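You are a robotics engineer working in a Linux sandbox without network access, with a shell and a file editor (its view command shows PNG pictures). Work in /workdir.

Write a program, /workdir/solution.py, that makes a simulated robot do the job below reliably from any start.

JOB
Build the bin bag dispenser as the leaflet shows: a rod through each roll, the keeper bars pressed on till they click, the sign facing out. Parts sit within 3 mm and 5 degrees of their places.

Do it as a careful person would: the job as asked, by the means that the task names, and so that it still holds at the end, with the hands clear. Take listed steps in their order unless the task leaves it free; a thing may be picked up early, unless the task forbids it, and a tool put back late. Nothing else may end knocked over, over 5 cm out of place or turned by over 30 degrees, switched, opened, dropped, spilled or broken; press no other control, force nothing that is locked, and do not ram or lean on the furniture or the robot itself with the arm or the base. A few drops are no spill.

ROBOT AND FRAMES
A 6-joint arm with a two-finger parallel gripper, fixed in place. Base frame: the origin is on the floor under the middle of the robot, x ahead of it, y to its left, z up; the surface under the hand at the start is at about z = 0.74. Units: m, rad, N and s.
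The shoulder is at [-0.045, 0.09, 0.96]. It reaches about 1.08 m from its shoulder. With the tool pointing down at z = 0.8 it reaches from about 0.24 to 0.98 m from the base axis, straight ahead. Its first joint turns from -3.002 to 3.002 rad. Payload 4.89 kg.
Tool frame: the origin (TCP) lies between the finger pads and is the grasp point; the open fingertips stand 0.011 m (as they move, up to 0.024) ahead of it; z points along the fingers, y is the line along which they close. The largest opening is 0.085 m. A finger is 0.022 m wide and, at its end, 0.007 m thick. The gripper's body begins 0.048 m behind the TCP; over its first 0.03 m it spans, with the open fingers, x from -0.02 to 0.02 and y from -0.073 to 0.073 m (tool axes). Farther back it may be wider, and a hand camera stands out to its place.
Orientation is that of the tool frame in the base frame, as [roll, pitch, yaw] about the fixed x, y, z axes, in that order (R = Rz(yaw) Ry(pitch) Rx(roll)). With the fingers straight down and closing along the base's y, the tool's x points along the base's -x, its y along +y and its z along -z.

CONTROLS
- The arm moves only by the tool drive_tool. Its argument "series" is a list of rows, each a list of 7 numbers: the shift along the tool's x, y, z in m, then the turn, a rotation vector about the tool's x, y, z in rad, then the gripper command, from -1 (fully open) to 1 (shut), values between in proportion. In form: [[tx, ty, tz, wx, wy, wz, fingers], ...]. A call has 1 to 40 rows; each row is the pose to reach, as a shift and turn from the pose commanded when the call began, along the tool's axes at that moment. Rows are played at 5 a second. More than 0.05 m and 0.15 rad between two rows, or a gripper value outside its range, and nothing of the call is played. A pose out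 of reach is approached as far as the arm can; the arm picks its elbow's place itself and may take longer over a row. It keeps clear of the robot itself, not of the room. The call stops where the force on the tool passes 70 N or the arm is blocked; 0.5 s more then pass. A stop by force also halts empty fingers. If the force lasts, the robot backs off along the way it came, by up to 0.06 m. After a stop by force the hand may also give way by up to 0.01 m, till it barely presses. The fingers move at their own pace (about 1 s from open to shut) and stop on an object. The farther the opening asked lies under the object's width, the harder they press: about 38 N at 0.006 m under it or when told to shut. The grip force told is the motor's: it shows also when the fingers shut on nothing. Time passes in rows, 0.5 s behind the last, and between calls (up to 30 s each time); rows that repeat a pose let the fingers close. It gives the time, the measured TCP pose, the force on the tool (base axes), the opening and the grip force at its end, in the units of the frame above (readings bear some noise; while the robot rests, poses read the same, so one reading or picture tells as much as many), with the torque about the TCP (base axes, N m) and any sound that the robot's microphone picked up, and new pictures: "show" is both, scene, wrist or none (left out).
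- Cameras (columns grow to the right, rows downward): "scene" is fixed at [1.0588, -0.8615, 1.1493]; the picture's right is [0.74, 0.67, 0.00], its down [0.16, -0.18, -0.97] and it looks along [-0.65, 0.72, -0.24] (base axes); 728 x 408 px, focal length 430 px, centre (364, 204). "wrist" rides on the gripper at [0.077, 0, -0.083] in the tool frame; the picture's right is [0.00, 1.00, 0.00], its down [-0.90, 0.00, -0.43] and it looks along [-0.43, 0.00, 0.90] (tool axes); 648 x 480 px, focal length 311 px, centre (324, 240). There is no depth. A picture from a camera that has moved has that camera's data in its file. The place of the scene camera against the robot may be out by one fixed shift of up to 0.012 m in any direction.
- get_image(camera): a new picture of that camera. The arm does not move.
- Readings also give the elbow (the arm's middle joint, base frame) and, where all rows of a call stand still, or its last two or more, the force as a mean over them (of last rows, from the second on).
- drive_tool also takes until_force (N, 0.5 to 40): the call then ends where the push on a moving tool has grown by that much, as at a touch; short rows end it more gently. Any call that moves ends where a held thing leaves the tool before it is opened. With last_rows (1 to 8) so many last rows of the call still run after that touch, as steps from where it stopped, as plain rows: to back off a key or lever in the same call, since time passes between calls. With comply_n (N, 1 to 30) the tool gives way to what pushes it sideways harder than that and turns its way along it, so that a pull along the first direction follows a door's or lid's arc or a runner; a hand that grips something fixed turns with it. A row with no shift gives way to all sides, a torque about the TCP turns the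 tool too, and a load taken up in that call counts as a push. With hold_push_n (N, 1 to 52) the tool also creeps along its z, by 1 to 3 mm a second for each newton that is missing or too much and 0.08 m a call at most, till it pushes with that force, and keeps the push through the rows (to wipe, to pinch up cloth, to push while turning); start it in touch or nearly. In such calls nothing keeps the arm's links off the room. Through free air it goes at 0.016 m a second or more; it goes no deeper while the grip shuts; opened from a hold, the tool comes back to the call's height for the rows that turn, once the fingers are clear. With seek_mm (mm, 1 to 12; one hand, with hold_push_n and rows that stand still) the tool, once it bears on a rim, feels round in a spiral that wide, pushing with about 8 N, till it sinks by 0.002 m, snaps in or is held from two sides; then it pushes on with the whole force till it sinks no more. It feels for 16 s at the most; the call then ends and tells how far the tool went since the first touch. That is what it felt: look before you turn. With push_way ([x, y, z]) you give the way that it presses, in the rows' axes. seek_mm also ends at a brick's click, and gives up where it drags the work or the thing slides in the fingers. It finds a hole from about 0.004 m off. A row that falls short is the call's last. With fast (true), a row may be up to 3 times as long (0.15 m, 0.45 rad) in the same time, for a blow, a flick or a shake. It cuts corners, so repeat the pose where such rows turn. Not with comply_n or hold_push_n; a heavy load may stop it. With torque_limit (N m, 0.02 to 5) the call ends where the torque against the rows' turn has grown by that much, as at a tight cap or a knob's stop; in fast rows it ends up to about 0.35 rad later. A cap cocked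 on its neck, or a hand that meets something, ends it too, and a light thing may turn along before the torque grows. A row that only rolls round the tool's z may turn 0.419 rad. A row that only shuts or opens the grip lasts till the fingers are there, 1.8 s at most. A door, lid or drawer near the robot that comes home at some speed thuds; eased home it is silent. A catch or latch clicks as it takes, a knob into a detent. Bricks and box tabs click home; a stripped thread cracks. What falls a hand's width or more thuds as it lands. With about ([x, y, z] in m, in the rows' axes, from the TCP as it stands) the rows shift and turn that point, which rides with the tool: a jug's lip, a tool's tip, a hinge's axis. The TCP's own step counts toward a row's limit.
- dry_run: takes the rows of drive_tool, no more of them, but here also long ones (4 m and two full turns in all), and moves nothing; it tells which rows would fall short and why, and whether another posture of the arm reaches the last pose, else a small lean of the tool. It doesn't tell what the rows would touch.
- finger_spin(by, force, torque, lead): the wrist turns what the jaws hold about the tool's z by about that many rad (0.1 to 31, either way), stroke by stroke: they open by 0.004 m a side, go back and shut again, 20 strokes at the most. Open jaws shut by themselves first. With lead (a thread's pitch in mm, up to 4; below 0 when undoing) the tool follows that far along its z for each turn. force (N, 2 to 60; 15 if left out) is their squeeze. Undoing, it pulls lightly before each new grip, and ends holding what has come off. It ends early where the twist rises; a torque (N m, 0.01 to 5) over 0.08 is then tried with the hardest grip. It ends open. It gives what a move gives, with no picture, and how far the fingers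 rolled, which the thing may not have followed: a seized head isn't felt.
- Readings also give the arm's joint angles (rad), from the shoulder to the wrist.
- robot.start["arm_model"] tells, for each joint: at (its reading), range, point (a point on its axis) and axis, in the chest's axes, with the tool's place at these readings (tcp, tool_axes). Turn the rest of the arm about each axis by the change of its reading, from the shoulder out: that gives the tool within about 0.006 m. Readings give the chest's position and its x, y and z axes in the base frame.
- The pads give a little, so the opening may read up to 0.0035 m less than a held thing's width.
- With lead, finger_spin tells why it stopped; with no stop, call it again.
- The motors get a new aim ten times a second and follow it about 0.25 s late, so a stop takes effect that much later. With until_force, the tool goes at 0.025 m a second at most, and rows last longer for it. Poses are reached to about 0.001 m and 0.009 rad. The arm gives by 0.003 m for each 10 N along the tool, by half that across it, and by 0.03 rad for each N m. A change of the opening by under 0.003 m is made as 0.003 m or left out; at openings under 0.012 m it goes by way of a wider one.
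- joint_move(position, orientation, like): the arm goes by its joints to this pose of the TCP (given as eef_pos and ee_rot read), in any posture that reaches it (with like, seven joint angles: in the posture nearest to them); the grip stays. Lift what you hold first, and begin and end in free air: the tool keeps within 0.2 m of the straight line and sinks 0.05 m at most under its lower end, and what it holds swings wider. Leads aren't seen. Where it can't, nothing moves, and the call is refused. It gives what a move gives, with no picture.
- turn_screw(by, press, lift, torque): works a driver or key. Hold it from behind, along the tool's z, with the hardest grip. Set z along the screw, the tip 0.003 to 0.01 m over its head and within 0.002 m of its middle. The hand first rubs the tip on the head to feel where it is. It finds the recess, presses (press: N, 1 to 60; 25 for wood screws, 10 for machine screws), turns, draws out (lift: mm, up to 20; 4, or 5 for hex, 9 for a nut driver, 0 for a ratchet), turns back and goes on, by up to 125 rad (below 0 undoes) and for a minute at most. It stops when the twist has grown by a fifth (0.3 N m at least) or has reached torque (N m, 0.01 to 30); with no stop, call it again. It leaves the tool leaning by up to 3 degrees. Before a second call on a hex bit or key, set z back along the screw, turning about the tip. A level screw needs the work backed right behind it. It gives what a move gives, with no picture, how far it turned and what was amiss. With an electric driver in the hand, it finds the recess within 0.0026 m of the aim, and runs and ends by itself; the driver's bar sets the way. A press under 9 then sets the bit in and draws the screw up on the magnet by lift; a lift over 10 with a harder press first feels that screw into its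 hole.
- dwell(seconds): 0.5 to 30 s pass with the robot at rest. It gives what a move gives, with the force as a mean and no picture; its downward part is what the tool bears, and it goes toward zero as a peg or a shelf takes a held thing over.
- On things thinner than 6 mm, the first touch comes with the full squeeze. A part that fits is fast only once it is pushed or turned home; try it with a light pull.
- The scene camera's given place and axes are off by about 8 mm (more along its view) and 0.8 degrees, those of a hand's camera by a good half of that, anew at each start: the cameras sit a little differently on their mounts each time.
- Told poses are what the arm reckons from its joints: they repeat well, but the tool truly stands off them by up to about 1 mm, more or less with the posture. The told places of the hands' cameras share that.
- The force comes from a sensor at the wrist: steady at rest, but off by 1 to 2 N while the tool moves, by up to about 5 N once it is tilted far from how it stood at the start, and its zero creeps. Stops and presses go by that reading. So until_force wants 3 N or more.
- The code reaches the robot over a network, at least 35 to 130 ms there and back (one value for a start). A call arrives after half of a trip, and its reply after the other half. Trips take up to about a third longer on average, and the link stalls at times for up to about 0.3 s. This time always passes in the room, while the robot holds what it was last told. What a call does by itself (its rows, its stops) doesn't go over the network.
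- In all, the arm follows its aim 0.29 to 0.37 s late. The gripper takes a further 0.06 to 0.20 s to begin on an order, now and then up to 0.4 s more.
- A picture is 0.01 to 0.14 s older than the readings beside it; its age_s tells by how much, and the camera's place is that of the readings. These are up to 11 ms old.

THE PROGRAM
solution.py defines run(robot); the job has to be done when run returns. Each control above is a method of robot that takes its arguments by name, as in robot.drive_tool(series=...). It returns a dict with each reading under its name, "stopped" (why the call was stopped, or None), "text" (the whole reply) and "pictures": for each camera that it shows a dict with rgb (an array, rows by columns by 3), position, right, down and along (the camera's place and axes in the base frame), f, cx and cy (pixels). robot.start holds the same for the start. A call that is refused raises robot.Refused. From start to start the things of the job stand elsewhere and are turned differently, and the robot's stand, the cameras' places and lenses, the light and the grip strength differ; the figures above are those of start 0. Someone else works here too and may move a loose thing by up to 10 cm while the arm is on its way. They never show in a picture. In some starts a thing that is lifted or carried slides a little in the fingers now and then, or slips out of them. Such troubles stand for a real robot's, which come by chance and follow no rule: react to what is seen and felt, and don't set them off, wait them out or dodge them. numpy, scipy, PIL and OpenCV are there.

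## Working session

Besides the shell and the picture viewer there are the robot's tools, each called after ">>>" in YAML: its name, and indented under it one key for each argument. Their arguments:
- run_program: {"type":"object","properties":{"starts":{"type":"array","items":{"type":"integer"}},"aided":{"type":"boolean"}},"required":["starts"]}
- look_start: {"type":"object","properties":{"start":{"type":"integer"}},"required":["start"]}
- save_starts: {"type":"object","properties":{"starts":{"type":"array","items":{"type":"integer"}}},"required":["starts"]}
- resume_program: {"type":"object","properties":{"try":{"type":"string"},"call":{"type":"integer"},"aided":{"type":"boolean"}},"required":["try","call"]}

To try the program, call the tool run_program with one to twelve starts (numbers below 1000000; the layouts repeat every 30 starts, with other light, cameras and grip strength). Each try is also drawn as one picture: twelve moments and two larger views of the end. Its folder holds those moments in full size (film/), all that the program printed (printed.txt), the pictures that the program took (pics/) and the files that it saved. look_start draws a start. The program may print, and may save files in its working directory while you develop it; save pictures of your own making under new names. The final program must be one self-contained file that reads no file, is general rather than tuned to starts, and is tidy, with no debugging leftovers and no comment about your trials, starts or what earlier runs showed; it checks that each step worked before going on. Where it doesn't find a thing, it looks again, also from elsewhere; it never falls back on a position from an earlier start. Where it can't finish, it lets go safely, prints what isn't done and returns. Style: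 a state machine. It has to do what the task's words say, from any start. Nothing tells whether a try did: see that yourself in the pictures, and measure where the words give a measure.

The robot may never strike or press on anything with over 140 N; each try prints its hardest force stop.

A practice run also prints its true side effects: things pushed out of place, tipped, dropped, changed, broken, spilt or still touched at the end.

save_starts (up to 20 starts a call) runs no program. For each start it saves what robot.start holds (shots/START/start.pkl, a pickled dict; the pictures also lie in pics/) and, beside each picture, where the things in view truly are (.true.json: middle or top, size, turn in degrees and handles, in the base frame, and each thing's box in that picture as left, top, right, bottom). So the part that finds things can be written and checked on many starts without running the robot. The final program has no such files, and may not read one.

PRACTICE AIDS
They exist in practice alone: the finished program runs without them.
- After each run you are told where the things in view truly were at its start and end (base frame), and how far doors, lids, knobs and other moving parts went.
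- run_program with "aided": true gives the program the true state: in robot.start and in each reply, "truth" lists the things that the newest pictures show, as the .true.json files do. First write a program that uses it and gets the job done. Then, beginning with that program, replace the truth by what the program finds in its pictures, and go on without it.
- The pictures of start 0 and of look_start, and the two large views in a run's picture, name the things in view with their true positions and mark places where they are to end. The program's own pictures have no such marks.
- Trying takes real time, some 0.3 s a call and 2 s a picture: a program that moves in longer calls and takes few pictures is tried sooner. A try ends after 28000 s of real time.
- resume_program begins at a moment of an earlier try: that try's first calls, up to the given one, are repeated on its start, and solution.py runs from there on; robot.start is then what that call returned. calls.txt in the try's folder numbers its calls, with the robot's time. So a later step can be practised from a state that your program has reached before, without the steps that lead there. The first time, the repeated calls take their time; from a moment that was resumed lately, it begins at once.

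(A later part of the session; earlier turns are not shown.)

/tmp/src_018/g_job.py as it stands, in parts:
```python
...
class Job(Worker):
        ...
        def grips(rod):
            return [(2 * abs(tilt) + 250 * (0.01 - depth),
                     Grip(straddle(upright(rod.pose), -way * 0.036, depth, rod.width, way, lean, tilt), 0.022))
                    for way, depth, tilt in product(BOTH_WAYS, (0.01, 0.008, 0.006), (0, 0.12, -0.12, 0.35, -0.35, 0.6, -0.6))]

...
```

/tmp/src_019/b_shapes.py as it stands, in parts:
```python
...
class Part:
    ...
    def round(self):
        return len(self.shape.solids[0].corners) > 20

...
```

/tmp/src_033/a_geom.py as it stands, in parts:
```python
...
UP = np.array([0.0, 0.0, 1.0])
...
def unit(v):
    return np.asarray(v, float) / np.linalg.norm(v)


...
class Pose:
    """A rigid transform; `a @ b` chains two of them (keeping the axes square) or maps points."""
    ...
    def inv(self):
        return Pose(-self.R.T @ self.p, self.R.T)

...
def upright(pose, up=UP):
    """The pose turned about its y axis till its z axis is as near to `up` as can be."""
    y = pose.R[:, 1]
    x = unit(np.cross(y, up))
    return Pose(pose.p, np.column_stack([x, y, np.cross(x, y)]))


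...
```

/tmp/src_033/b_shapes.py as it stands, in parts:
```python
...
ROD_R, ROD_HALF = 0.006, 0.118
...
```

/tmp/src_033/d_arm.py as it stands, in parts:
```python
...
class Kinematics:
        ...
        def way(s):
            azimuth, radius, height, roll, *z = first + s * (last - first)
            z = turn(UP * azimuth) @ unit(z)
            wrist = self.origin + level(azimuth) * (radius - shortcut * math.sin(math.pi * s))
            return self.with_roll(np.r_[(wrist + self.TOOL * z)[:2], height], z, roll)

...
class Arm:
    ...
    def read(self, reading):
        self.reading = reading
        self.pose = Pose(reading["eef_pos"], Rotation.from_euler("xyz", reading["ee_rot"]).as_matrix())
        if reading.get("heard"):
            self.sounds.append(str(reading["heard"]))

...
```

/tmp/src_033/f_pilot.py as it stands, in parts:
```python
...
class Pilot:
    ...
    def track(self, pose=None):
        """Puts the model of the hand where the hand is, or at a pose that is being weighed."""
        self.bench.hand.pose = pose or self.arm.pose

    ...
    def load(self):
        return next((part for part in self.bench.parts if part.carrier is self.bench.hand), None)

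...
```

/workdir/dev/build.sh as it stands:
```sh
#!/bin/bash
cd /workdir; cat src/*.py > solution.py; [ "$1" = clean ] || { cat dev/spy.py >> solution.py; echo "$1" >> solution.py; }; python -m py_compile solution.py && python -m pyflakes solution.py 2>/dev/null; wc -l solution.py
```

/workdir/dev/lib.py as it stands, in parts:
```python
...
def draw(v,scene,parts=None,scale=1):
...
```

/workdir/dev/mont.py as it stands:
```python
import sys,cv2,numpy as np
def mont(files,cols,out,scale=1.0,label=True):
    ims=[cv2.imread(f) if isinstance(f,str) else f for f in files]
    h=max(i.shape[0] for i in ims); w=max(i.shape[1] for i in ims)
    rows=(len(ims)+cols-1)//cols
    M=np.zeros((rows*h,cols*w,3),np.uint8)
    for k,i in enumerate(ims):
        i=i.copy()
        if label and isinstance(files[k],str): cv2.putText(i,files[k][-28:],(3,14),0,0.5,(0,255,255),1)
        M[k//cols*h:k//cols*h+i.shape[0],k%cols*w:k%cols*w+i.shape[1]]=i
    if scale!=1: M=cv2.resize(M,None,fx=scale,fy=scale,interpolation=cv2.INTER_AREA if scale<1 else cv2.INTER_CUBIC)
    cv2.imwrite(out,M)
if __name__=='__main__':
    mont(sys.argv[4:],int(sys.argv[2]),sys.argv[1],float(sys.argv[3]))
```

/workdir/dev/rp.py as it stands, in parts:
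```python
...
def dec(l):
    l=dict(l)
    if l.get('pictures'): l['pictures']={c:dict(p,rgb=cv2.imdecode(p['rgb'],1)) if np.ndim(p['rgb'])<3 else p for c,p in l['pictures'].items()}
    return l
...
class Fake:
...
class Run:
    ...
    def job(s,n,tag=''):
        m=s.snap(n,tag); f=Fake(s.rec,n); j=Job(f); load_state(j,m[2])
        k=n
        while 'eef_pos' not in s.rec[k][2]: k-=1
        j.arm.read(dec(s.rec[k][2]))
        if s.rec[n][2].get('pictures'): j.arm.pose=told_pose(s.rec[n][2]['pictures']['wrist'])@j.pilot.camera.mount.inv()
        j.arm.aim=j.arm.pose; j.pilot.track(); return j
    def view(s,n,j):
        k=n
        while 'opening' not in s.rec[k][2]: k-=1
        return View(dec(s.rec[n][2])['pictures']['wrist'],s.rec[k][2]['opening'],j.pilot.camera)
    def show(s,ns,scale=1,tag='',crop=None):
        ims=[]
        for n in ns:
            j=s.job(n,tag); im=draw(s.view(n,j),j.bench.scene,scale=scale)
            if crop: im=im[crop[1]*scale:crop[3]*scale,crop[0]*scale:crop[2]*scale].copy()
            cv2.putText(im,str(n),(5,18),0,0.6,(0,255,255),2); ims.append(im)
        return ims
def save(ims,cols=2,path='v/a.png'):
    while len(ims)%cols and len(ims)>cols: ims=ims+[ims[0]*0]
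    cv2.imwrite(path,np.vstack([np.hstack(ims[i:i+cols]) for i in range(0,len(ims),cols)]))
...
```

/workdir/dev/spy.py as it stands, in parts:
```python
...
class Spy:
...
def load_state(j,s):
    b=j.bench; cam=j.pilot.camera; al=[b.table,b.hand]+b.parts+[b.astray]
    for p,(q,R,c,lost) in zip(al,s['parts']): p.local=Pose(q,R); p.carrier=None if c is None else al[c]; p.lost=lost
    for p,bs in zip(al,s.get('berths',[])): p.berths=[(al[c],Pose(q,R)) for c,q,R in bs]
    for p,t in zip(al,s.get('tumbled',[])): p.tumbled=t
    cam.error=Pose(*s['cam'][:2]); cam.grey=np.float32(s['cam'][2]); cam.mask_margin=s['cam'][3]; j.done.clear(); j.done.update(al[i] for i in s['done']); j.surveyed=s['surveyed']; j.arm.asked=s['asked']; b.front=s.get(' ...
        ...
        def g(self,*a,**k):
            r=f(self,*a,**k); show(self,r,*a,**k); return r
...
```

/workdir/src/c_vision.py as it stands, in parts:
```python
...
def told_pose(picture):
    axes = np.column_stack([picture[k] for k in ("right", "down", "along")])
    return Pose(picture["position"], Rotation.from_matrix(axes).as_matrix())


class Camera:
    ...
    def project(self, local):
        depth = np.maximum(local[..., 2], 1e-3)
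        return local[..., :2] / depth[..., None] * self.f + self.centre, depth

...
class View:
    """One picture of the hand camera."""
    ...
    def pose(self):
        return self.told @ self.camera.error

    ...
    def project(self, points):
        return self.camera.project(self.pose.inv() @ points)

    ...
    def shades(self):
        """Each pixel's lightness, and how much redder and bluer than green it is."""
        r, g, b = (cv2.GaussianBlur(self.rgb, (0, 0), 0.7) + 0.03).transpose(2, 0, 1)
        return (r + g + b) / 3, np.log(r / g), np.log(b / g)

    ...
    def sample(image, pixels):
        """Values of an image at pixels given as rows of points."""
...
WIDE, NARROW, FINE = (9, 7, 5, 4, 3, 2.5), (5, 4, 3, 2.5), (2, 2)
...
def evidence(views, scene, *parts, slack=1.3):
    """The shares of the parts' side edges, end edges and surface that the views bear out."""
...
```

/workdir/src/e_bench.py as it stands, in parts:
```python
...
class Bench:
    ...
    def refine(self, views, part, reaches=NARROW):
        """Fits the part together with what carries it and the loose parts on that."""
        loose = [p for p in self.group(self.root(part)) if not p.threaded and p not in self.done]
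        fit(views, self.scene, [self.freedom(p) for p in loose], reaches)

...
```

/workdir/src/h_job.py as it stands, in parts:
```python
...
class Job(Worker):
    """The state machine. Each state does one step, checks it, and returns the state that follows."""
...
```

```bash
cd /workdir && sed -n 270,545p src/c_vision.py
```

```text
        self.part, self.spread = part, np.array(spread, float)
        self.offset = part.pose.inv() @ (frame or part.pose)
        self.free = np.flatnonzero(self.spread)
        self.moved = np.zeros(6)

    def rates(self, points, pull):
        frame = self.part.pose @ self.offset
        return np.hstack([pull @ frame.R, np.cross(points - frame.p, pull) @ frame.R])[:, self.free]

    def step(self, values):
        change = np.zeros(6)
        change[self.free] = values
        self.moved += change
        self.part.local = self.part.local @ self.offset @ Pose(change[:3], turn(change[3:])) @ self.offset.inv()


WIDE, NARROW, FINE = (9, 7, 5, 4, 3, 2.5), (5, 4, 3, 2.5), (2, 2)


def settle(rates, shifts, merits, spread, gone, change, scales):
    """Robust least squares in which each point follows the one of its edges that suits it best.

    Returns how well the points then lie on edges, and the change of the unknowns.
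    """
    rows = np.arange(len(rates))
    for scale in scales:
        weights = merits / (1 + ((shifts - (rates @ change)[:, None]) / scale) ** 2)
        pick = rows, weights.argmax(1)
        normal = (rates.T * weights[pick]) @ rates + np.diag(spread ** -2)
        change = np.linalg.solve(normal, rates.T @ (weights[pick] * shifts[pick]) - gone / spread ** 2)
    return weights[pick].sum() - 0.5 * (((gone + change) / spread) ** 2).sum(), change


def fit(views, scene, freedoms, reaches=NARROW, calibrate=False, fingers=None):
    """Moves parts (and, to calibrate, the camera on its mount) till their outlines lie on seen edges.

    `fingers` is a view in the tool frame whose finger pads then tie the camera to the hand.
    """
    camera = views[0].camera
    ends = np.cumsum([0] + [len(f.free) for f in freedoms])
    swell, mount = [0.3], [0.005, 0.005, 0.008, 0.008, 0.008, 0.008]
    spread = np.concatenate([f.spread[f.free] for f in freedoms] + [swell] + [mount] * calibrate)
    sights = [(view, part, scene, 1) for view, part in product(views, scene)
              if not part.threaded and any(part.goes_with(freedom.part) for freedom in freedoms)]
    if fingers:
        pads = Part("pads", pads_shape(fingers.opening))
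        sights.append((fingers, pads, [pads], 20))
    for reach in reaches:
        blocks = []
        for view, part, around, weight in sights:
            edges = Edges(view, part, around, reach)
            local = view.pose.inv() @ edges.points
            slant = -(edges.across * local[:, :2]).sum(1) / local[:, 2]
            pull = np.column_stack([edges.across, slant]) * camera.f / local[:, 2:]
            rates = np.zeros((len(local), len(spread)))
            for k, freedom in enumerate(freedoms):
                if part.goes_with(freedom.part):
                    rates[:, ends[k]:ends[k + 1]] = freedom.rates(edges.points, pull @ view.pose.R.T)
                    rates[:, ends[-1]] = ~edges.crease
            if calibrate:
                rates[:, -6:] = np.column_stack([-pull, -np.cross(local, pull)])
            shift, trust = edges.strongest()
            blocks.append((rates, shift[:, None], weight * trust[:, None], edges.shifts, weight * edges.merits()))
        rates, strongest, trust, shifts, merits = (np.concatenate(b) for b in zip(*blocks))
        spread[ends[-1]] = min(0.3, (0.5 * trust.sum() + 1e-9) ** -0.5)
        gone, still = np.zeros(len(spread)), np.zeros(len(spread))
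        gone[:ends[-1]] = np.concatenate([f.moved[f.free] for f in freedoms])
        _, change = settle(rates, strongest, trust, spread, gone, still, reach / np.array([1, 2, 4, 6, 6]))
        if reach <= NARROW[0]:
            tries = [settle(rates, shifts, merits, spread, gone, start, (1.2, 0.8, 0.6, 0.6)) for start in (still, change)]
            _, change = max(tries, key=lambda result: result[0])
        for k, freedom in enumerate(freedoms):
            freedom.step(change[ends[k]:ends[k + 1]])
        if calibrate:
            camera.error = camera.error @ Pose(change[-6:-3], turn(change[-3:]))


def align(view, scene, part, frame, shifts, turns):
    """Tries every pair of a shift and a turn (in the axes of `frame`) on a part, and makes the likeliest one."""
    edges = Edges(view, part, scene, 45)
    local, best = frame.inv() @ edges.points, (-math.inf, Pose())
    for rotvec in turns:
        merit = edges.support(frame @ (local @ turn(rotvec).T + shifts[:, None]))
        merit -= 20 * np.linalg.norm(shifts, axis=1) + np.linalg.norm(rotvec)
        if merit.max() > best[0]:
            best = merit.max(), Pose(shifts[merit.argmax()], turn(rotvec))
    part.pose = frame @ best[1] @ frame.inv() @ part.pose


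Evidence = namedtuple("Evidence", "sides ends colour")


def evidence(views, scene, *parts, slack=1.3):
    """The shares of the parts' side edges, end edges and surface that the views bear out."""
    hits, endwise, colours = [], [], []
    for view, part in product(views, parts):
        edges = Edges(view, part, scene, slack + 1.7)
        shift, trust = edges.strongest()
        hits.append((trust > 0.2) & (np.abs(shift) < slack))
        endwise.append(edges.endwise)
        colours += view.colours(part, scene)
    hits, endwise = np.concatenate(hits), np.concatenate(endwise)
    sides = hits[~endwise] if (~endwise).sum() >= 8 else hits
    return Evidence(sides.sum() / max(len(sides), 8), hits[endwise].sum() / max(endwise.sum(), 3),
                    sum(colours) / max(len(colours), 10))


def search(views, parts, centre, reach, yaws, count):
    """Where on the table the parts, moved as one, match the pictures' colours best.

    Returns motions that map present poses to found ones, the best first.
    """
    cell = 0.004
    frame = flat(*parts[0].centre[:2], 0, parts[0].pose.yaw)
    corners = frame.inv() @ np.vstack([p.pose @ p.shape.corners for p in parts])
    size = int(np.linalg.norm(corners[:, :2], axis=1).max() / cell) + 4
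    line = np.arange(-size, size + 0.1, 0.5) * cell
    spots = np.stack(np.meshgrid(line, line, [2.0]), -1).reshape(-1, 3)
    depth, paint, _ = cast(parts, frame @ spots, np.tile(-UP, (len(spots), 1)))
    away, nearest = distance_transform_edt((paint == NOTHING).reshape(len(line), -1), return_indices=True)
    spots[:, 2] = 2.0 - depth.reshape(away.shape)[tuple(nearest)].ravel()
    rim = ((away > 2) & (away < 7)).ravel()
    use = ((paint != NOTHING) | rim) & (paint != STEEL) & (paint != PRINT)
    spots, paint = spots[use], paint[use]
    zone = (spots[:, 1] > corners[:, 1].max() - 0.015) * 1 - (spots[:, 1] < corners[:, 1].min() + 0.015)
    telling = set(paint) - {NOTHING, PALE, WHITE, BORE}
    unlike = {view: 1 - np.max([view.likeness(k) for k in telling], axis=0) for view in views}

    line = np.arange(-size - int(reach / cell), size + int(reach / cell) + 1) * cell
    ground = np.stack(np.meshgrid(line + centre[0], line + centre[1]), -1)
    tier, layers = np.round(spots[:, 2] / max(0.01, np.ptp(spots[:, 2]) / 8)), []
    for kind, height in sorted(set(zip(paint, tier))):
        members = (paint == kind) & (tier == height)
        if members.sum() < 9:
            continue
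        plane = np.dstack([ground, np.full(ground.shape[:2], spots[members, 2].mean())])
        total, seen = 0.08, 0.2
        for view in views:
            alike = view.likeness(kind) if kind != NOTHING else unlike[view]
            pixels, _ = view.project(plane)
            clear = view.sample(view.clear, pixels)
            total, seen = total + view.sample(alike, pixels) * clear, seen + clear
        layers += [((kind, z), spots[members & (zone == z), :2], (total / seen).astype(np.float32))
                   for z in (-1, 0, 1) if (members & (zone == z)).sum() > 8]

    best, best_yaw = 0.0, 0.0
    for yaw in yaws:
        sums, counts = {}, Counter()
        for key, members, image in layers:
            cells = np.round(members @ turn(UP * yaw)[:2, :2].T / cell).astype(int).clip(-size, size) + size
            stamp = np.zeros((2 * size + 1, 2 * size + 1), np.float32)
            np.add.at(stamp, (cells[:, 1], cells[:, 0]), 1)
            sums[key] = sums.get(key, 0) + cv2.matchTemplate(image, stamp, cv2.TM_CCORR)
            counts[key] += len(members)
        score = np.mean([np.log(np.maximum(sums[k] / counts[k], 0) + 0.03) for k in sums], axis=0) + 10
        best_yaw, best = np.where(score > best, yaw, best_yaw), np.maximum(score, best)

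    found = []
    for _ in range(count):
        i, j = np.unravel_index(best.argmax(), best.shape)
        found.append(flat(*ground[i + size, j + size], 0, best_yaw[i, j]) @ frame.inv())
        best[max(i - 6, 0):i + 7, max(j - 6, 0):j + 7] = 0
    return found


def front_edge(views):
    """The straight line at which the dark floor gives way to the table, as a pose whose x axis points inwards."""
    def step_up(heading):
        spots = flat(0, 0, TABLE_Z, heading) @ np.stack(np.meshgrid(ahead, aside, [0.0], indexing="ij"), -1)[:, :, 0]
        total, seen = 0.0, 20.0
        for view in views:
            pixels, depth = view.project(spots)
            light, clear = np.log(view.sample(view.shades[0], pixels) + 0.05), view.sample(view.clear, pixels) * (depth > 0.05)
            both = clear[2:] * clear[:-2]
            total, seen = total + (np.clip(light[2:] - light[:-2], -0.4, 0.4) * both).sum(1), seen + both.sum(1)
        return (total / seen).max(), ahead[(total / seen).argmax() + 1], heading

    ahead, aside = np.arange(0.15, 0.75, 0.004), np.arange(-0.6, 0.6, 0.03)
    _, distance, heading = max(map(step_up, np.radians(np.arange(0, 90, 0.5))))
    return flat(0, 0, TABLE_Z, heading) @ Pose((distance, 0, 0))


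class Hunt:
    """Looks for a long part in any pose, by patches of its colour that the known things do not account for.

    Poses are given as arrays of the part's middles and axes.
    """

    def __init__(self, views, scene, part):
        self.views, self.part = views, part
        self.images = [self.image_of(view, scene) for view in views]
        length, rim = part.shape.half[1], 0.008
        middle, tips = np.linspace(-0.8, 0.8, 13) * length, length - vec(0.004, 0.009, 0.015)
        steel = part.shape.paints[0] == STEEL        # it shows only by the glint along its top
        across, self.lift = ([0], 0.75 * ROD_R * UP) if steel else ([-0.75, 0, 0.75], 0.0)
        groups = [(0.6, product(middle, across, [0]))]
        for s in (-1, 1):
            groups += [(0.2, product(s * tips, across, [0])), (-0.3, product(middle, [s], [s * rim])),
                       (-0.15, product(s * (length + rim * vec(0.6, 1.2)), across, [0]))]
        groups = [(share, list(spots)) for share, spots in groups]
        self.spots = np.vstack([spots for _, spots in groups])
        self.shares = np.concatenate([[share / len(spots)] * len(spots) for share, spots in groups])

    def image_of(self, view, scene):
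        """For each pixel: how much it looks like the part, whether that tells anything, and the scene's distance."""
        rows, columns = view.camera.size
        pixels = np.mgrid[1:columns:3.0, 1:rows:3.0].T
        depth, paint, _ = cast(scene, view.pose.p, view.rays(pixels.reshape(-1, 2)))
        own = self.part.shape.paints[0]
        rivals = [own, BOARD, PRINT] + [STEEL, WHITE, BLUE, GREEN, BLACK, BORE] * (own in (STEEL, WHITE, BLACK))
        depth, taken = (cv2.resize(a.reshape(pixels.shape[:2]).astype(np.float32), (columns, rows),
                                   interpolation=cv2.INTER_NEAREST) for a in (depth.clip(0, 9), np.isin(paint, rivals)))
        alike = view.standing_out(own)
        telling = view.clear * (1 - alike * cv2.dilate(taken, np.ones((5, 5), np.uint8)))
        return np.dstack([alike * telling, telling, depth]).astype(np.float32)

    def merit(self, p, R, images=None, least=0.7):
        """How well each pose fills a patch in every view; `least` is the share of the part that has to show."""
        half, total = self.part.shape.half * (1, 0, 1), 0.0
        p = p + self.lift
        for view, image in zip(self.views, images or self.images):
            side = np.cross(R[:, :, 1], p - view.pose.p)
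            side /= np.linalg.norm(side, axis=1, keepdims=True)
            corner = half * np.sign(np.einsum("nij,ni->nj", R, side))
            across = side * half[0] if self.part.round else np.einsum("nij,nj->ni", R, corner)
            points = p[:, None] + self.spots @ np.stack([R[:, :, 1], across, side], 1)
            alike, telling, depth = view.sample(image, view.project(points)[0]).transpose(2, 0, 1)
            shown = np.linalg.norm(points - view.pose.p, axis=2) < depth + 0.006
            total += (alike * shown) @ self.shares / np.maximum((telling * shown) @ self.shares.clip(0), least)
        return total / len(self.views)

    def merit_of(self, poses, least=0.7):
        return self.merit(np.array([q @ self.part.shape.middle for q in poses]), np.array([q.R for q in poses]), least=least)

    def seeds(self, centre, reach, chance):
        """Poses through pairs of places that look like the part in all views."""
        places = np.r_[centre[:2], TABLE_Z] + chance.uniform((-reach, -reach, 0), (reach, reach, 0.11), (600, 500, 3))
        votes = 0.0
        for view, image in zip(self.views, self.images):
            alike, telling, _ = view.sample(image, view.project(places)[0]).transpose(2, 0, 1)
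            votes += alike - 0.6 * telling
        places = places.reshape(-1, 3)[np.argsort(-votes.ravel() - 0.2 * chance.random(votes.size))[:3000]]
        a, b = places[chance.integers(len(places), size=(2, 100000))]
        apart = np.linalg.norm(a - b, axis=1) / self.part.shape.half[1]
        a, b = (q[(apart > 0.7) & (apart < 2)][:6000] for q in (a, b))
        y = (a - b) / np.linalg.norm(a - b, axis=1, keepdims=True)
        x = np.cross(y, chance.normal(size=y.shape))
        x /= np.linalg.norm(x, axis=1, keepdims=True)
        return (a + b) / 2, np.stack([x, y, np.cross(x, y)], 2)

    def poses(self, centre, reach, count):
        """The likeliest poses, unlike each other, that a random climb from the seeds ends in."""
        chance, half = np.random.default_rng(0), self.part.shape.half
        p, R = self.seeds(centre, reach, chance)
        for blur, stride, keep in ((4, 0.012, 600), (2, 0.005, 300), (0.8, 0.002, 150)) if len(p) else ():
            images = [np.dstack([cv2.GaussianBlur(image[..., :2], (0, 0), blur), image[..., 2]]) for image in self.images]
            merit = self.merit(p, R, images)
            p, R, merit = (a[np.argsort(-merit)[:keep]] for a in (p, R, merit))
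            for _ in range(90):
                step = chance.normal(size=(len(p), 6)) * (chance.random((len(p), 6)) < 0.5) * stride
                new_R = R @ Rotation.from_rotvec(step[:, 3:] / (half[1], 0.02, half[1])).as_matrix()
                new_p = p + np.einsum("nij,nj->ni", R, step[:, :3])
                under = np.abs(new_R[:, 2, 1]) * half[1] + half[0] if self.part.round else np.abs(new_R[:, 2]) @ half
                new_p[:, 2] = np.maximum(new_p[:, 2], TABLE_Z + under)
                new = self.merit(new_p, new_R, images)
                p[new > merit], R[new > merit], merit = new_p[new > merit], new_R[new > merit], np.maximum(merit, new)
        found = []
        for k in np.argsort(-merit) if len(p) else ():
            if all(np.linalg.norm(p[k] - q.p) > 0.012 or abs(R[k][:, 1] @ q.R[:, 1]) < 0.98 for q in found):
                found.append(Pose(p[k], R[k]))
        return [pose @ Pose(-self.part.shape.middle) for pose in found[:count]]
```

```bash
cd /workdir && grep -h 'load#.* rod' runs/034_start137/log.txt | head -9; cat > /tmp/t.py <<'EOF'
exec(open('dev/rp.py').read())
ims=[]
for r,ns in (('34_137',[97,102,104]),('26_5',[174,179,181]),('27_29',[251,256,258]),('28_27',[295,300,302])):
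    R=Run(r); c=[m[0] for m in R.models if m[1]=='load' and m[0]>=ns[0]][:3]
    ims+=R.show(c,crop=(174,0,474,380),tag='load')
save(ims,6)
print(R.rec[c[0]][2]['truth'][0])
EOF
python /tmp/t.py
```

```text
  load#97 rod 67/100/98 [-31.6, -1.0, 32.1] pitch 29.6 slope 0.1 err [1.9, -0.7, 1.2] tilt 90
  load#102 rod 31/85/68 [-33.7, -1.0, 30.1] pitch 26.5 slope 2.9 err [0.9, -0.7, 9.8] tilt 96
  load#104 rod 52/52/98 [-25.2, -1.3, 39.3] pitch 41.2 slope -14.6 err [1.4, -3.4, -2.9] tilt 99
  load#136 rod 50/100/99 [-31.6, -0.0, 32.1] pitch 29.7 slope -0.0 err [0.7, -0.5, 0.6] tilt 90
  load#141 rod 91/100/90 [-31.8, -0.1, 32.3] pitch 29.6 slope -0.1 err [1.1, 0.0, 0.2] tilt 90
  load#143 rod 91/92/91 [-31.7, -0.2, 32.2] pitch 29.6 slope -0.1 err [0.7, -0.2, 1.3] tilt 90
  load#246 rod 87/85/99 [-31.9, -0.3, 39.5] pitch -29.4 slope -0.2 err [0.6, 0.4, -0.1] tilt 90
  load#251 rod 69/76/99 [-31.7, 0.0, 38.5] pitch 35.2 slope -6.1 err [-0.1, -0.5, 2.7] tilt 87
  load#253 rod 65/76/99 [-32.6, 0.0, 37.8] pitch 34.6 slope 0.7 err [0.5, -0.3, 4.1] tilt 94
{'name': 'dispenser base', 'centre': [0.452, 0.39, 0.752], 'size': [0.224, 0.248, 0.024], 'yaw': 133.0, 'tilt': 0, 'foot_top_z': [0.74, 0.764]}
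```

View /workdir/v/a.png

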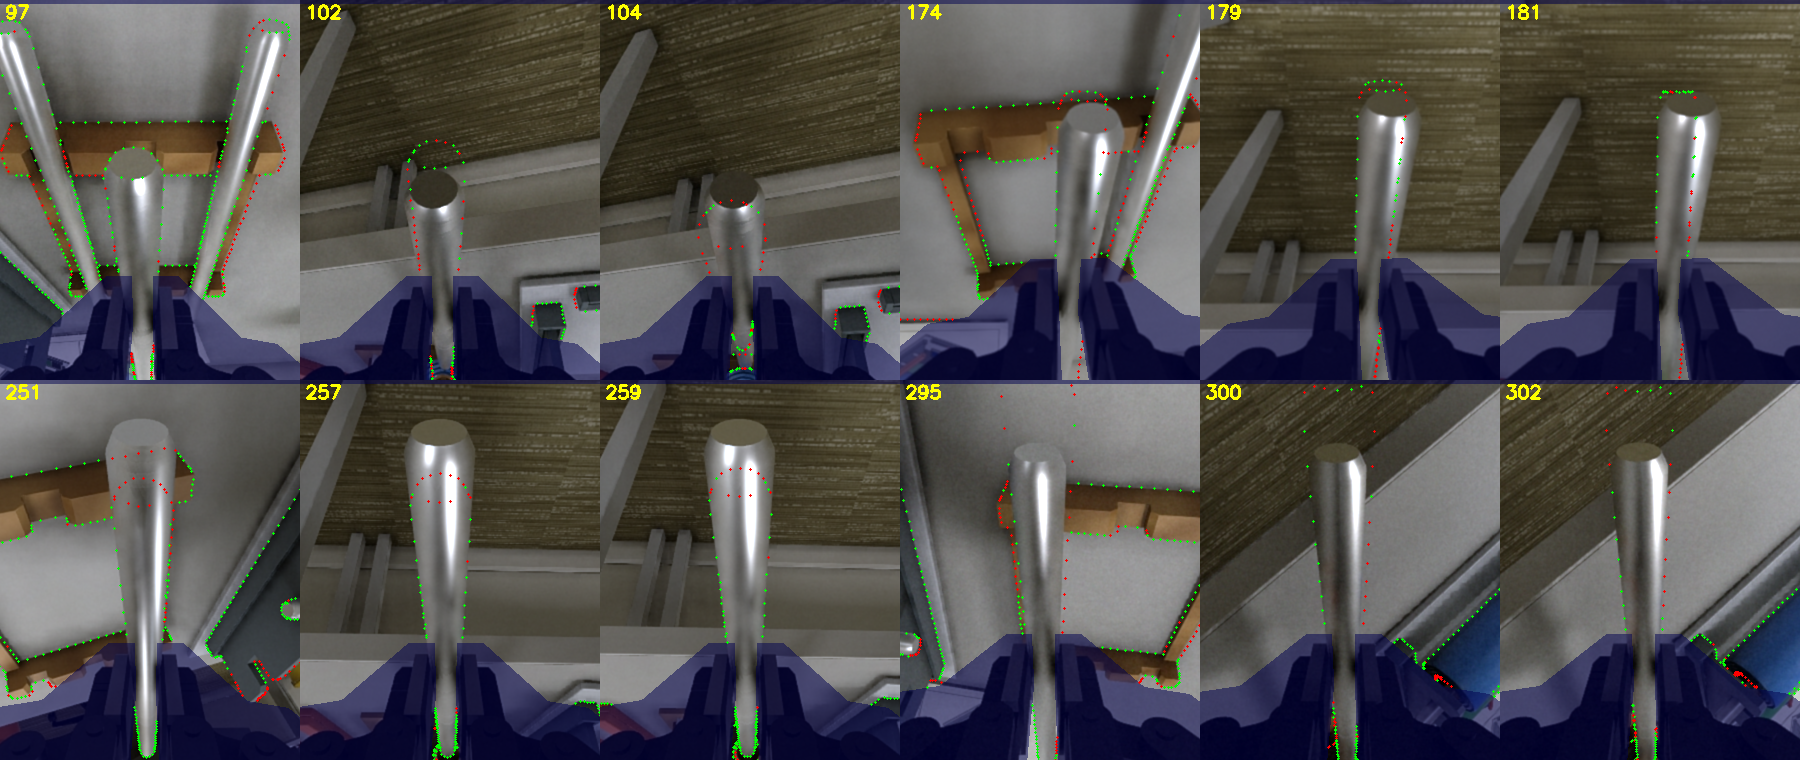

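```bash
mkdir -p /workdir/dev/data && cd /workdir && cat > dev/mkrods.py <<'EOF'
exec(open('dev/rp.py').read())
out=[]
for d in sorted(glob.glob('runs/02[2-9]_*')+glob.glob('runs/03*_*')):
    r=d.split('/')[1].replace('_start','_')
    try: R=Run(r)
    except Exception as e: continue
    k=0; last=None
    for i,m in enumerate(R.models):
        if m[1]!='load': continue
        try: j=R.job(m[0],'load')
        except Exception as e: continue
        p=j.pilot.load
        if p is None or p not in j.bench.rods or not R.rec[m[0]][2].get('pictures'): continue
        ts=[t for t in R.rec[m[0]][2].get('truth') or [] if t['name']=='rod']
        if not ts: continue
        t=min(ts,key=lambda t:np.linalg.norm(p.centre-t['centre']))
        if np.linalg.norm(p.centre-t['centre'])>0.04: continue
        k=m[0]
        while 'opening' not in R.rec[k][2]: k-=1
        first=last is None or m[0]-last[0]>14
        out.append(dict(run=r,n=m[0],start=R.rec[0][2],state=m[2],rep=R.rec[m[0]][2],read={a:b for a,b in R.rec[k][2].items() if a not in('pictures','truth')},truth=t,first=first))
        last=(m[0],)
pickle.dump(out,open('dev/data/rods.pkl','wb')); print(len(out))
EOF
dev/build.sh; time python dev/mkrods.py; ls -la dev/data; cat dev/lib.py
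```

```text
2673 solution.py
Still running in the background as job /tmp/bash_jobs.1000/4e69267b574b (pid 30444).
```

```bash
cat /tmp/bash_jobs.1000/4e69267b574b/stdout /tmp/bash_jobs.1000/4e69267b574b/stderr; df -h /workdir | tail -1
```

```text
2673 solution.py
463
total 212696
drwxr-xr-x 2 agent agent      4096 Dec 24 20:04 .
drwxr-xr-x 3 agent agent      4096 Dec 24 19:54 ..
-rw-r--r-- 1 agent agent 217790777 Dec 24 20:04 rods.pkl
import sys,pickle,time,os
sys.path.insert(0,'dev')
for f in sorted(os.listdir('src')):
    if f.endswith('.py'): exec(compile(open(f'src/{f}').read(),f'src/{f}','exec'))
from lay2 import load
from mont import mont
STARTS=(1,2,5,8,9,13,15,17,19,23,27,28)
def pose_of(l): return Pose(l['eef_pos'],Rotation.from_euler('xyz',l['ee_rot']).as_matrix())
def view_of(l,cam): return View(l['pictures']['wrist'],l['opening'],cam)
def camera_of(log):
    cam=Camera(log[0]['pictures']['wrist'],pose_of(log[0])); cam.learn_grey([l['pictures']['wrist'] for l in log]); return cam
def u8(v): return np.clip(v.rgb[:,:,::-1]*150,0,255).astype(np.uint8)
def truth_of(s,log):
    T=[]
    for l in log+[{'truth':load(s)}]:
        for t in l['truth']:
            if not any(u['name']==t['name'] and np.linalg.norm(vec(*u['centre'])-t['centre'])<0.01 for u in T): T.append(t)
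    return T
NAMES={'base':'dispenser base','leaflet':'dispenser leaflet','sign':'colour sign','blue roll':'blue bag roll','green roll':'green bag roll','black roll':'black bag roll'}
def err(part,T):
    ts=[t for t in T if t['name']==NAMES.get(part.name,part.name)]
    if not ts: return None
    c=part.pose@(0,0.0965,0.1325) if part.name=='leaflet' else part.centre
    return min((c-t['centre'] for t in ts),key=np.linalg.norm)*1000
def draw(v,scene,parts=None,scale=1):
    im=u8(v); im[v.clear==0]=im[v.clear==0]//2+np.uint8([40,0,0]); im=cv2.resize(im,None,fx=scale,fy=scale,interpolation=cv2.INTER_CUBIC)
    for p in parts or scene:
        e=Edges(v,p,scene,3); pts=e.points; shift,trust=e.strongest()
        if not len(pts): continue
        for q,sh,t in zip(v.project(pts)[0],shift,trust):
            cv2.circle(im,tuple(int(round((c+0.5)*scale-0.5)) for c in q),1,(0,255,0) if t>0.2 and abs(sh)<1.3 else (0,0,255),-1)
    return im

real	10m14.152s
user	10m9.526s
sys	0m3.250s
/dev/vda        252G   11G   71G  14% /
```

```bash
cd /workdir && cat > dev/rodlib.py <<'EOF'
exec(open('dev/rp.py').read())
D=pickle.load(open('dev/data/rods.pkl','rb'))
def case(c):
    f=Fake([('start',{},c['start'])]); j=Job(f); load_state(j,c['state']); j.arm.read(c['read'])
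    pic=dec(c['rep'])['pictures']['wrist']; j.arm.pose=told_pose(pic)@j.pilot.camera.mount.inv(); j.pilot.track()
    return j,View(pic,c['read']['opening'],j.pilot.camera),j.pilot.load
def error(rod,t):
    """axial, tip sideways, tip up (mm)"""
    y=rod.pose.R[:,1]; y=y*np.sign(y@(rod.centre-rod.carrier.pose.p)); e=rod.centre-t['centre']
    sl=math.radians(abs(t['tilt']-90)); own=math.asin(y[2]); d=min((own-sl,own+sl),key=abs)
    f=upright(Pose(R=np.column_stack([y,y,y])))
    return np.array([e@y,e@f.R[:,0],e@f.R[:,2]+d*0.118])*1000
EOF
cat > /tmp/rod1.py <<'EOF'
def edge_along(view, points, tangents):
    pixels=view.project(points)[0]; way=view.project(points+1e-3*tangents)[0]-pixels
    way/=np.linalg.norm(way,axis=-1,keepdims=True)+1e-9
    if 'slopes' not in view.maps:
        light=np.log(view.shades[0]+0.05)
        view.maps['slopes']=np.dstack([*np.gradient(light)[::-1],view.clear]).astype(np.float32)
    gx,gy,clear=view.sample(view.maps['slopes'],pixels).transpose(2,0,1)
    return clear*(np.abs(gx*way[...,1]-gy*way[...,0])-np.abs(gx*way[...,0]+gy*way[...,1]))/(np.hypot(gx,gy)+EPS)
EPS=0.02
def rod_merit(view, ends, ways, lengths):
    units=lambda v: v/np.linalg.norm(v,axis=-1,keepdims=True)
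    ways=units(ways); off=view.pose.p-ends; off=off-ways*(off*ways).sum(1,keepdims=True); apart=np.linalg.norm(off,axis=1,keepdims=True)
    up=off/apart; side=np.cross(ways,up); sin=np.minimum(ROD_R/apart,0.9)
    a=np.linspace(0,2*np.pi,16,endpoint=False)[:,None]
    rim=np.cos(a)*side[:,None]+np.sin(a)*up[:,None]
    merit=edge_along(view,ends[:,None]+0.0046*rim,np.cross(ways[:,None],rim)).mean(1)
    for s in (-1,1):
        line=(ends+ROD_R*(sin*up+s*np.sqrt(1-sin**2)*side))[:,None]+lengths[:,None]*ways[:,None]
        merit+=0.5*edge_along(view,line,ways[:,None]).mean(1)
    return merit
def near_ends(view, rod):
    hand=rod.carrier.pose; y=rod.local.R[:,1]
    grip=hand@((rod.local.p-y*((rod.local.p-(0,0,0.012))@y))*(1,0,1))
    rays=view.rays(np.mgrid[-30:31:2.0,0:280:2.0].reshape(2,-1).T+(view.project(grip)[0][0],0))
    ends=(view.pose.p+rays[:,None]*np.geomspace(0.038,0.11,24)[:,None]).reshape(-1,3)
    length=np.linalg.norm(ends-grip,axis=1); local=hand.inv()@ends
    ends=ends[(length>0.06)&(length<0.115)&(np.abs(local[:,1])<0.004)]
    merit=np.concatenate([rod_merit(view,e,grip-e,np.geomspace(0.005,0.06,10)) for e in np.array_split(ends,8)])
    return ends,merit,grip
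EOF
cat > /tmp/t.py <<'EOF'
exec(open('dev/rodlib.py').read()); exec(open('/tmp/rod1.py').read())
ims=[]
for c in D:
    if (c['run'],c['n']) not in [('034_137',102),('034_137',104),('034_128',108),('034_128',110),('034_128',124),('026_5',174),('026_5',181),('027_29',251),('027_29',259),('028_27',295),('028_27',302),('034_137',253)]: continue
    j,v,rod=case(c); e0=error(rod,c['truth']); t=time.time()
    ends,merit,grip=near_ends(v,rod); k=merit.argmax(); y=unit(grip-ends[k])
    rod.pose=upright(Pose(ends[k]+ROD_HALF*y,np.column_stack([y,y,y])))
    far=np.linalg.norm(v.project(ends)[0]-v.project(ends[k])[0],axis=1)>10
    print(c['run'],c['n'],len(ends),'%.2f %.2f'%(merit[k],merit[far].max()),e0.round(1),error(rod,c['truth']).round(1),'%.1fs'%(time.time()-t))
    ims.append(draw(v,j.bench.scene,[rod])[:380,174:474])
save(ims,6)
EOF
python /tmp/t.py
```

```text
026_5 174 34531 1.25 1.05 [ 6.3  1.5 44.4] [-1.2  0.2 -3.6] 0.3s
026_5 181 35266 1.16 1.10 [ 9.6 -1.  13. ] [ 9.8  0.6 14.3] 0.3s
027_29 251 60076 1.27 0.99 [10.6 -1.1 -0.7] [ 0.3 -1.3  1. ] 0.5s
027_29 259 60113 1.40 1.23 [ 7.8  1.5 -1.4] [0.2 1.2 1.8] 0.5s
028_27 295 56839 0.91 0.75 [-14.5  -0.8   3.3] [ 0.4 -0.7 16.3] 0.4s
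028_27 302 57046 1.08 1.01 [-12.3   0.7   1.6] [ 5.8 10.4 41.4] 0.5s
034_128 108 57564 1.08 0.67 [-4.9  0.6  2.1] [1.7 0.9 8.6] 0.5s
034_128 110 57863 0.80 0.71 [-6.2  0.9 27.7] [ 16.9   3.9 111. ] 0.7s
034_128 124 57344 0.80 0.77 [-7.1  0.1  1. ] [1.7 0.1 2.4] 0.5s
034_137 102 60406 1.04 0.67 [-0.7  0.9  3.5] [ 0.4 -0.2 12.9] 0.5s
034_137 104 59937 1.04 0.59 [ -3.4   1.4 -14.5] [ 0.4 -0.1  5.3] 0.6s
034_137 253 60192 1.06 0.79 [-0.3  0.5 -2.8] [ 0.1  0.5 16.5] 0.5s
```

View /workdir/v/a.png

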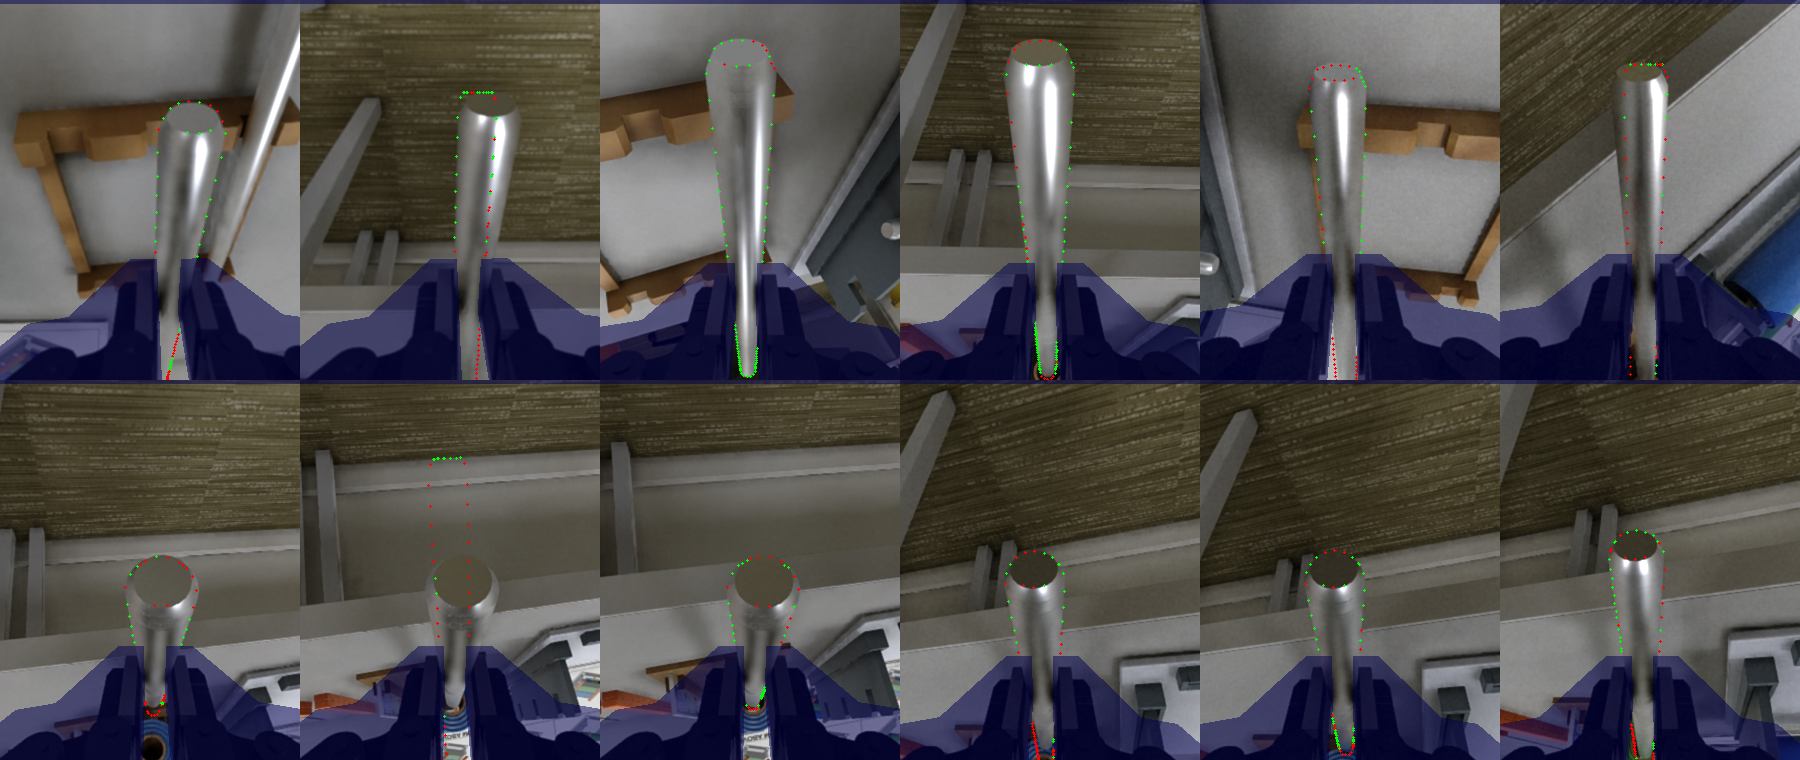

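```bash
cd /workdir && cat > /tmp/rod1.py <<'EOF'
def units(v): return v/np.linalg.norm(v,axis=-1,keepdims=True)
EPS=0.02
def edge_along(view, points, tangents):
    pixels=view.project(points)[0]; way=units(view.project(points+1e-3*tangents)[0]-pixels+1e-9)
    if 'slopes' not in view.maps:
        light=np.log(view.shades[0]+0.05)
        view.maps['slopes']=np.dstack([*np.gradient(light)[::-1],view.clear]).astype(np.float32)
    gx,gy,clear=view.sample(view.maps['slopes'],pixels).transpose(2,0,1)
    return (clear*(np.abs(gx*way[...,1]-gy*way[...,0])-np.abs(gx*way[...,0]+gy*way[...,1]))/(np.hypot(gx,gy)+EPS)).mean(1)
def rod_merit(view, ends, grips, whole):
    ways=units(grips-ends); off=view.pose.p-ends; off=off-ways*(off*ways).sum(1,keepdims=True); apart=np.linalg.norm(off,axis=1,keepdims=True)
    up=off/apart; side=np.cross(ways,up); sin=np.minimum(ROD_R/apart,0.9)
    def arc(along,radius,angles):
        rim=np.cos(angles)[:,None]*side[:,None]+np.sin(angles)[:,None]*up[:,None]
        return edge_along(view,(ends+along*ways)[:,None]+radius*rim,np.cross(ways[:,None],rim))
    def sides(lengths):
        return sum(edge_along(view,(ends+ROD_R*(sin*up+s*np.sqrt(1-sin**2)*side))[:,None]+lengths[:,None]*ways[:,None],ways[:,None]) for s in (-1,1))/2
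    n=2 if whole else 1
    merit=arc(0,0.0046,np.linspace(0,2*np.pi,16*n,endpoint=False))+sides(np.geomspace(0.005,0.065,10*n))
    if whole: merit+=W[0]*sides(np.geomspace(0.11,0.23,12))+W[1]*arc(2*ROD_HALF-0.003,ROD_R,np.linspace(0.5,np.pi-0.5,7))
    return merit
W=(0.5,0.4)
def held_rod(view, rod):
    hand=rod.carrier.pose; y=rod.local.R[:,1]
    grip=(rod.local.p-y*((rod.local.p-(0,0,0.012))@y))*(1,0,1)
    rays=view.rays(np.mgrid[-30:31:2.0,0:280:2.0].reshape(2,-1).T+(view.project(hand@grip)[0][0],0))
    ends=hand.inv()@(view.pose.p+rays[:,None]*np.geomspace(0.038,0.11,24)[:,None]).reshape(-1,3)
    def ok(ends,grips):
        length=np.linalg.norm(ends-grips,axis=-1); pitch=np.arcsin((grips-ends)[:,2]/length)
        return (length>0.06)&(length<0.115)&(np.abs(ends[:,1])<0.004)&(pitch>0.35)&(pitch<1.0)
    ends=ends[ok(ends,grip)]
    merit=np.concatenate([rod_merit(view,hand@e,hand@grip,False) for e in np.array_split(ends,8)])
    ends=ends[np.argsort(-merit)[:40]]; chance=np.random.default_rng(0)
    shifts=np.arange(-0.008,0.0121,0.002); across=np.cross(y,(0,1,0)); across*=np.sign(across[2])
    ends=np.repeat(ends,len(shifts),0); grips=grip+np.tile(shifts,40)[:,None]*across
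    def rate(ends,grips):
        return np.where(ok(ends,grips),rod_merit(view,hand@ends,hand@grips,True)-0.02*(((grips-grip)/(0.005,0.0007,0.005))**2).sum(1),-1)
    merit=rate(ends,grips)
    for k in range(60):
        step=chance.normal(size=(len(ends),6))*(chance.random((len(ends),6))<0.4)*0.001*0.975**k
        sight=units(ends-hand.inv()@view.pose.p)
        e=ends+step[:,:1]*1.5*sight+step[:,1:2]*(0,0.3,0)+step[:,2:3]*0.4*np.cross(sight,(0,1,0)); g=grips+step[:,3:4]*across+step[:,4:5]*(0,0.3,0)
        new=rate(e,g); b=new>merit; ends[b],grips[b],merit[b]=e[b],g[b],new[b]
    k=merit.argmax(); y=unit(grips[k]-ends[k])
    return upright(Pose(ends[k]+ROD_HALF*y,np.column_stack([y,y,y])),-UP),merit[k]
EOF
cat > /tmp/t.py <<'EOF'
exec(open('dev/rodlib.py').read()); exec(open('/tmp/rod1.py').read())
ims=[]
for c in D:
    if (c['run'],c['n']) not in [('034_137',102),('034_137',104),('034_128',108),('034_128',110),('034_128',124),('026_5',174),('026_5',181),('027_29',251),('027_29',259),('028_27',295),('028_27',302),('034_137',253)]: continue
    j,v,rod=case(c); e0=error(rod,c['truth']); t=time.time()
    rod.local,m=held_rod(v,rod); e1=error(rod,c['truth'])
    ims.append(draw(v,j.bench.scene,[rod])[:400,174:474])
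    j.bench.refine([v],rod,FINE)
    print(c['run'],c['n'],'%.2f'%m,e0.round(1),e1.round(1),error(rod,c['truth']).round(1),np.round(evidence([v],j.bench.scene,rod),2),'%.1fs'%(time.time()-t))
save(ims,6)
EOF
python /tmp/t.py
```

```text
026_5 174 1.39 [ 6.3  1.5 44.4] [-0.5  0.5 -0.1] [-0.7  0.5 -0.6] [0.5  0.82 0.99] 0.7s
026_5 181 1.30 [ 9.6 -1.  13. ] [ 0.7 -0.6 -0.2] [-0.6 -0.3  0.4] [0.72 0.82 0.92] 0.7s
027_29 251 1.95 [10.6 -1.1 -0.7] [ 0.  -0.8  1.6] [-0.3 -0.8  1.1] [0.99 0.87 1.  ] 1.0s
027_29 259 2.13 [ 7.8  1.5 -1.4] [-0.   1.6 -0.4] [-0.6  1.4  0.1] [0.98 1.   0.93] 1.0s
028_27 295 1.36 [-14.5  -0.8   3.3] [-0.   0.3  0.3] [-0.6  0.2  0.3] [0.94 0.87 0.99] 1.0s
028_27 302 1.84 [-12.3   0.7   1.6] [ 0.7 -1.8 -1.2] [-0.4 -1.2 -1.3] [0.76 1.   0.9 ] 1.1s
034_128 108 1.51 [-4.9  0.6  2.1] [0.5 0.2 2.1] [-0.2  0.5  1.9] [0.88 0.9  1.  ] 1.0s
034_128 110 1.37 [-6.2  0.9 27.7] [1.4 0.2 0.8] [0.1 0.5 1.6] [0.88 0.62 0.77] 1.2s
034_128 124 1.42 [-7.1  0.1  1. ] [ 1.7 -0.1 -0.1] [-0.1  0.   0.6] [0.82 0.57 0.76] 1.0s
034_137 102 1.69 [-0.7  0.9  3.5] [ 0.6  0.2 -0.4] [-0.4  0.   0.4] [0.93 0.88 0.84] 1.2s
034_137 104 1.58 [ -3.4   1.4 -14.5] [0.8 0.2 0.9] [-0.2  0.2  1.2] [0.86 0.82 0.84] 1.1s
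034_137 253 1.74 [-0.3  0.5 -2.8] [1.  0.7 1.1] [-0.3  0.7  0.7] [0.94 0.88 0.87] 0.9s
```

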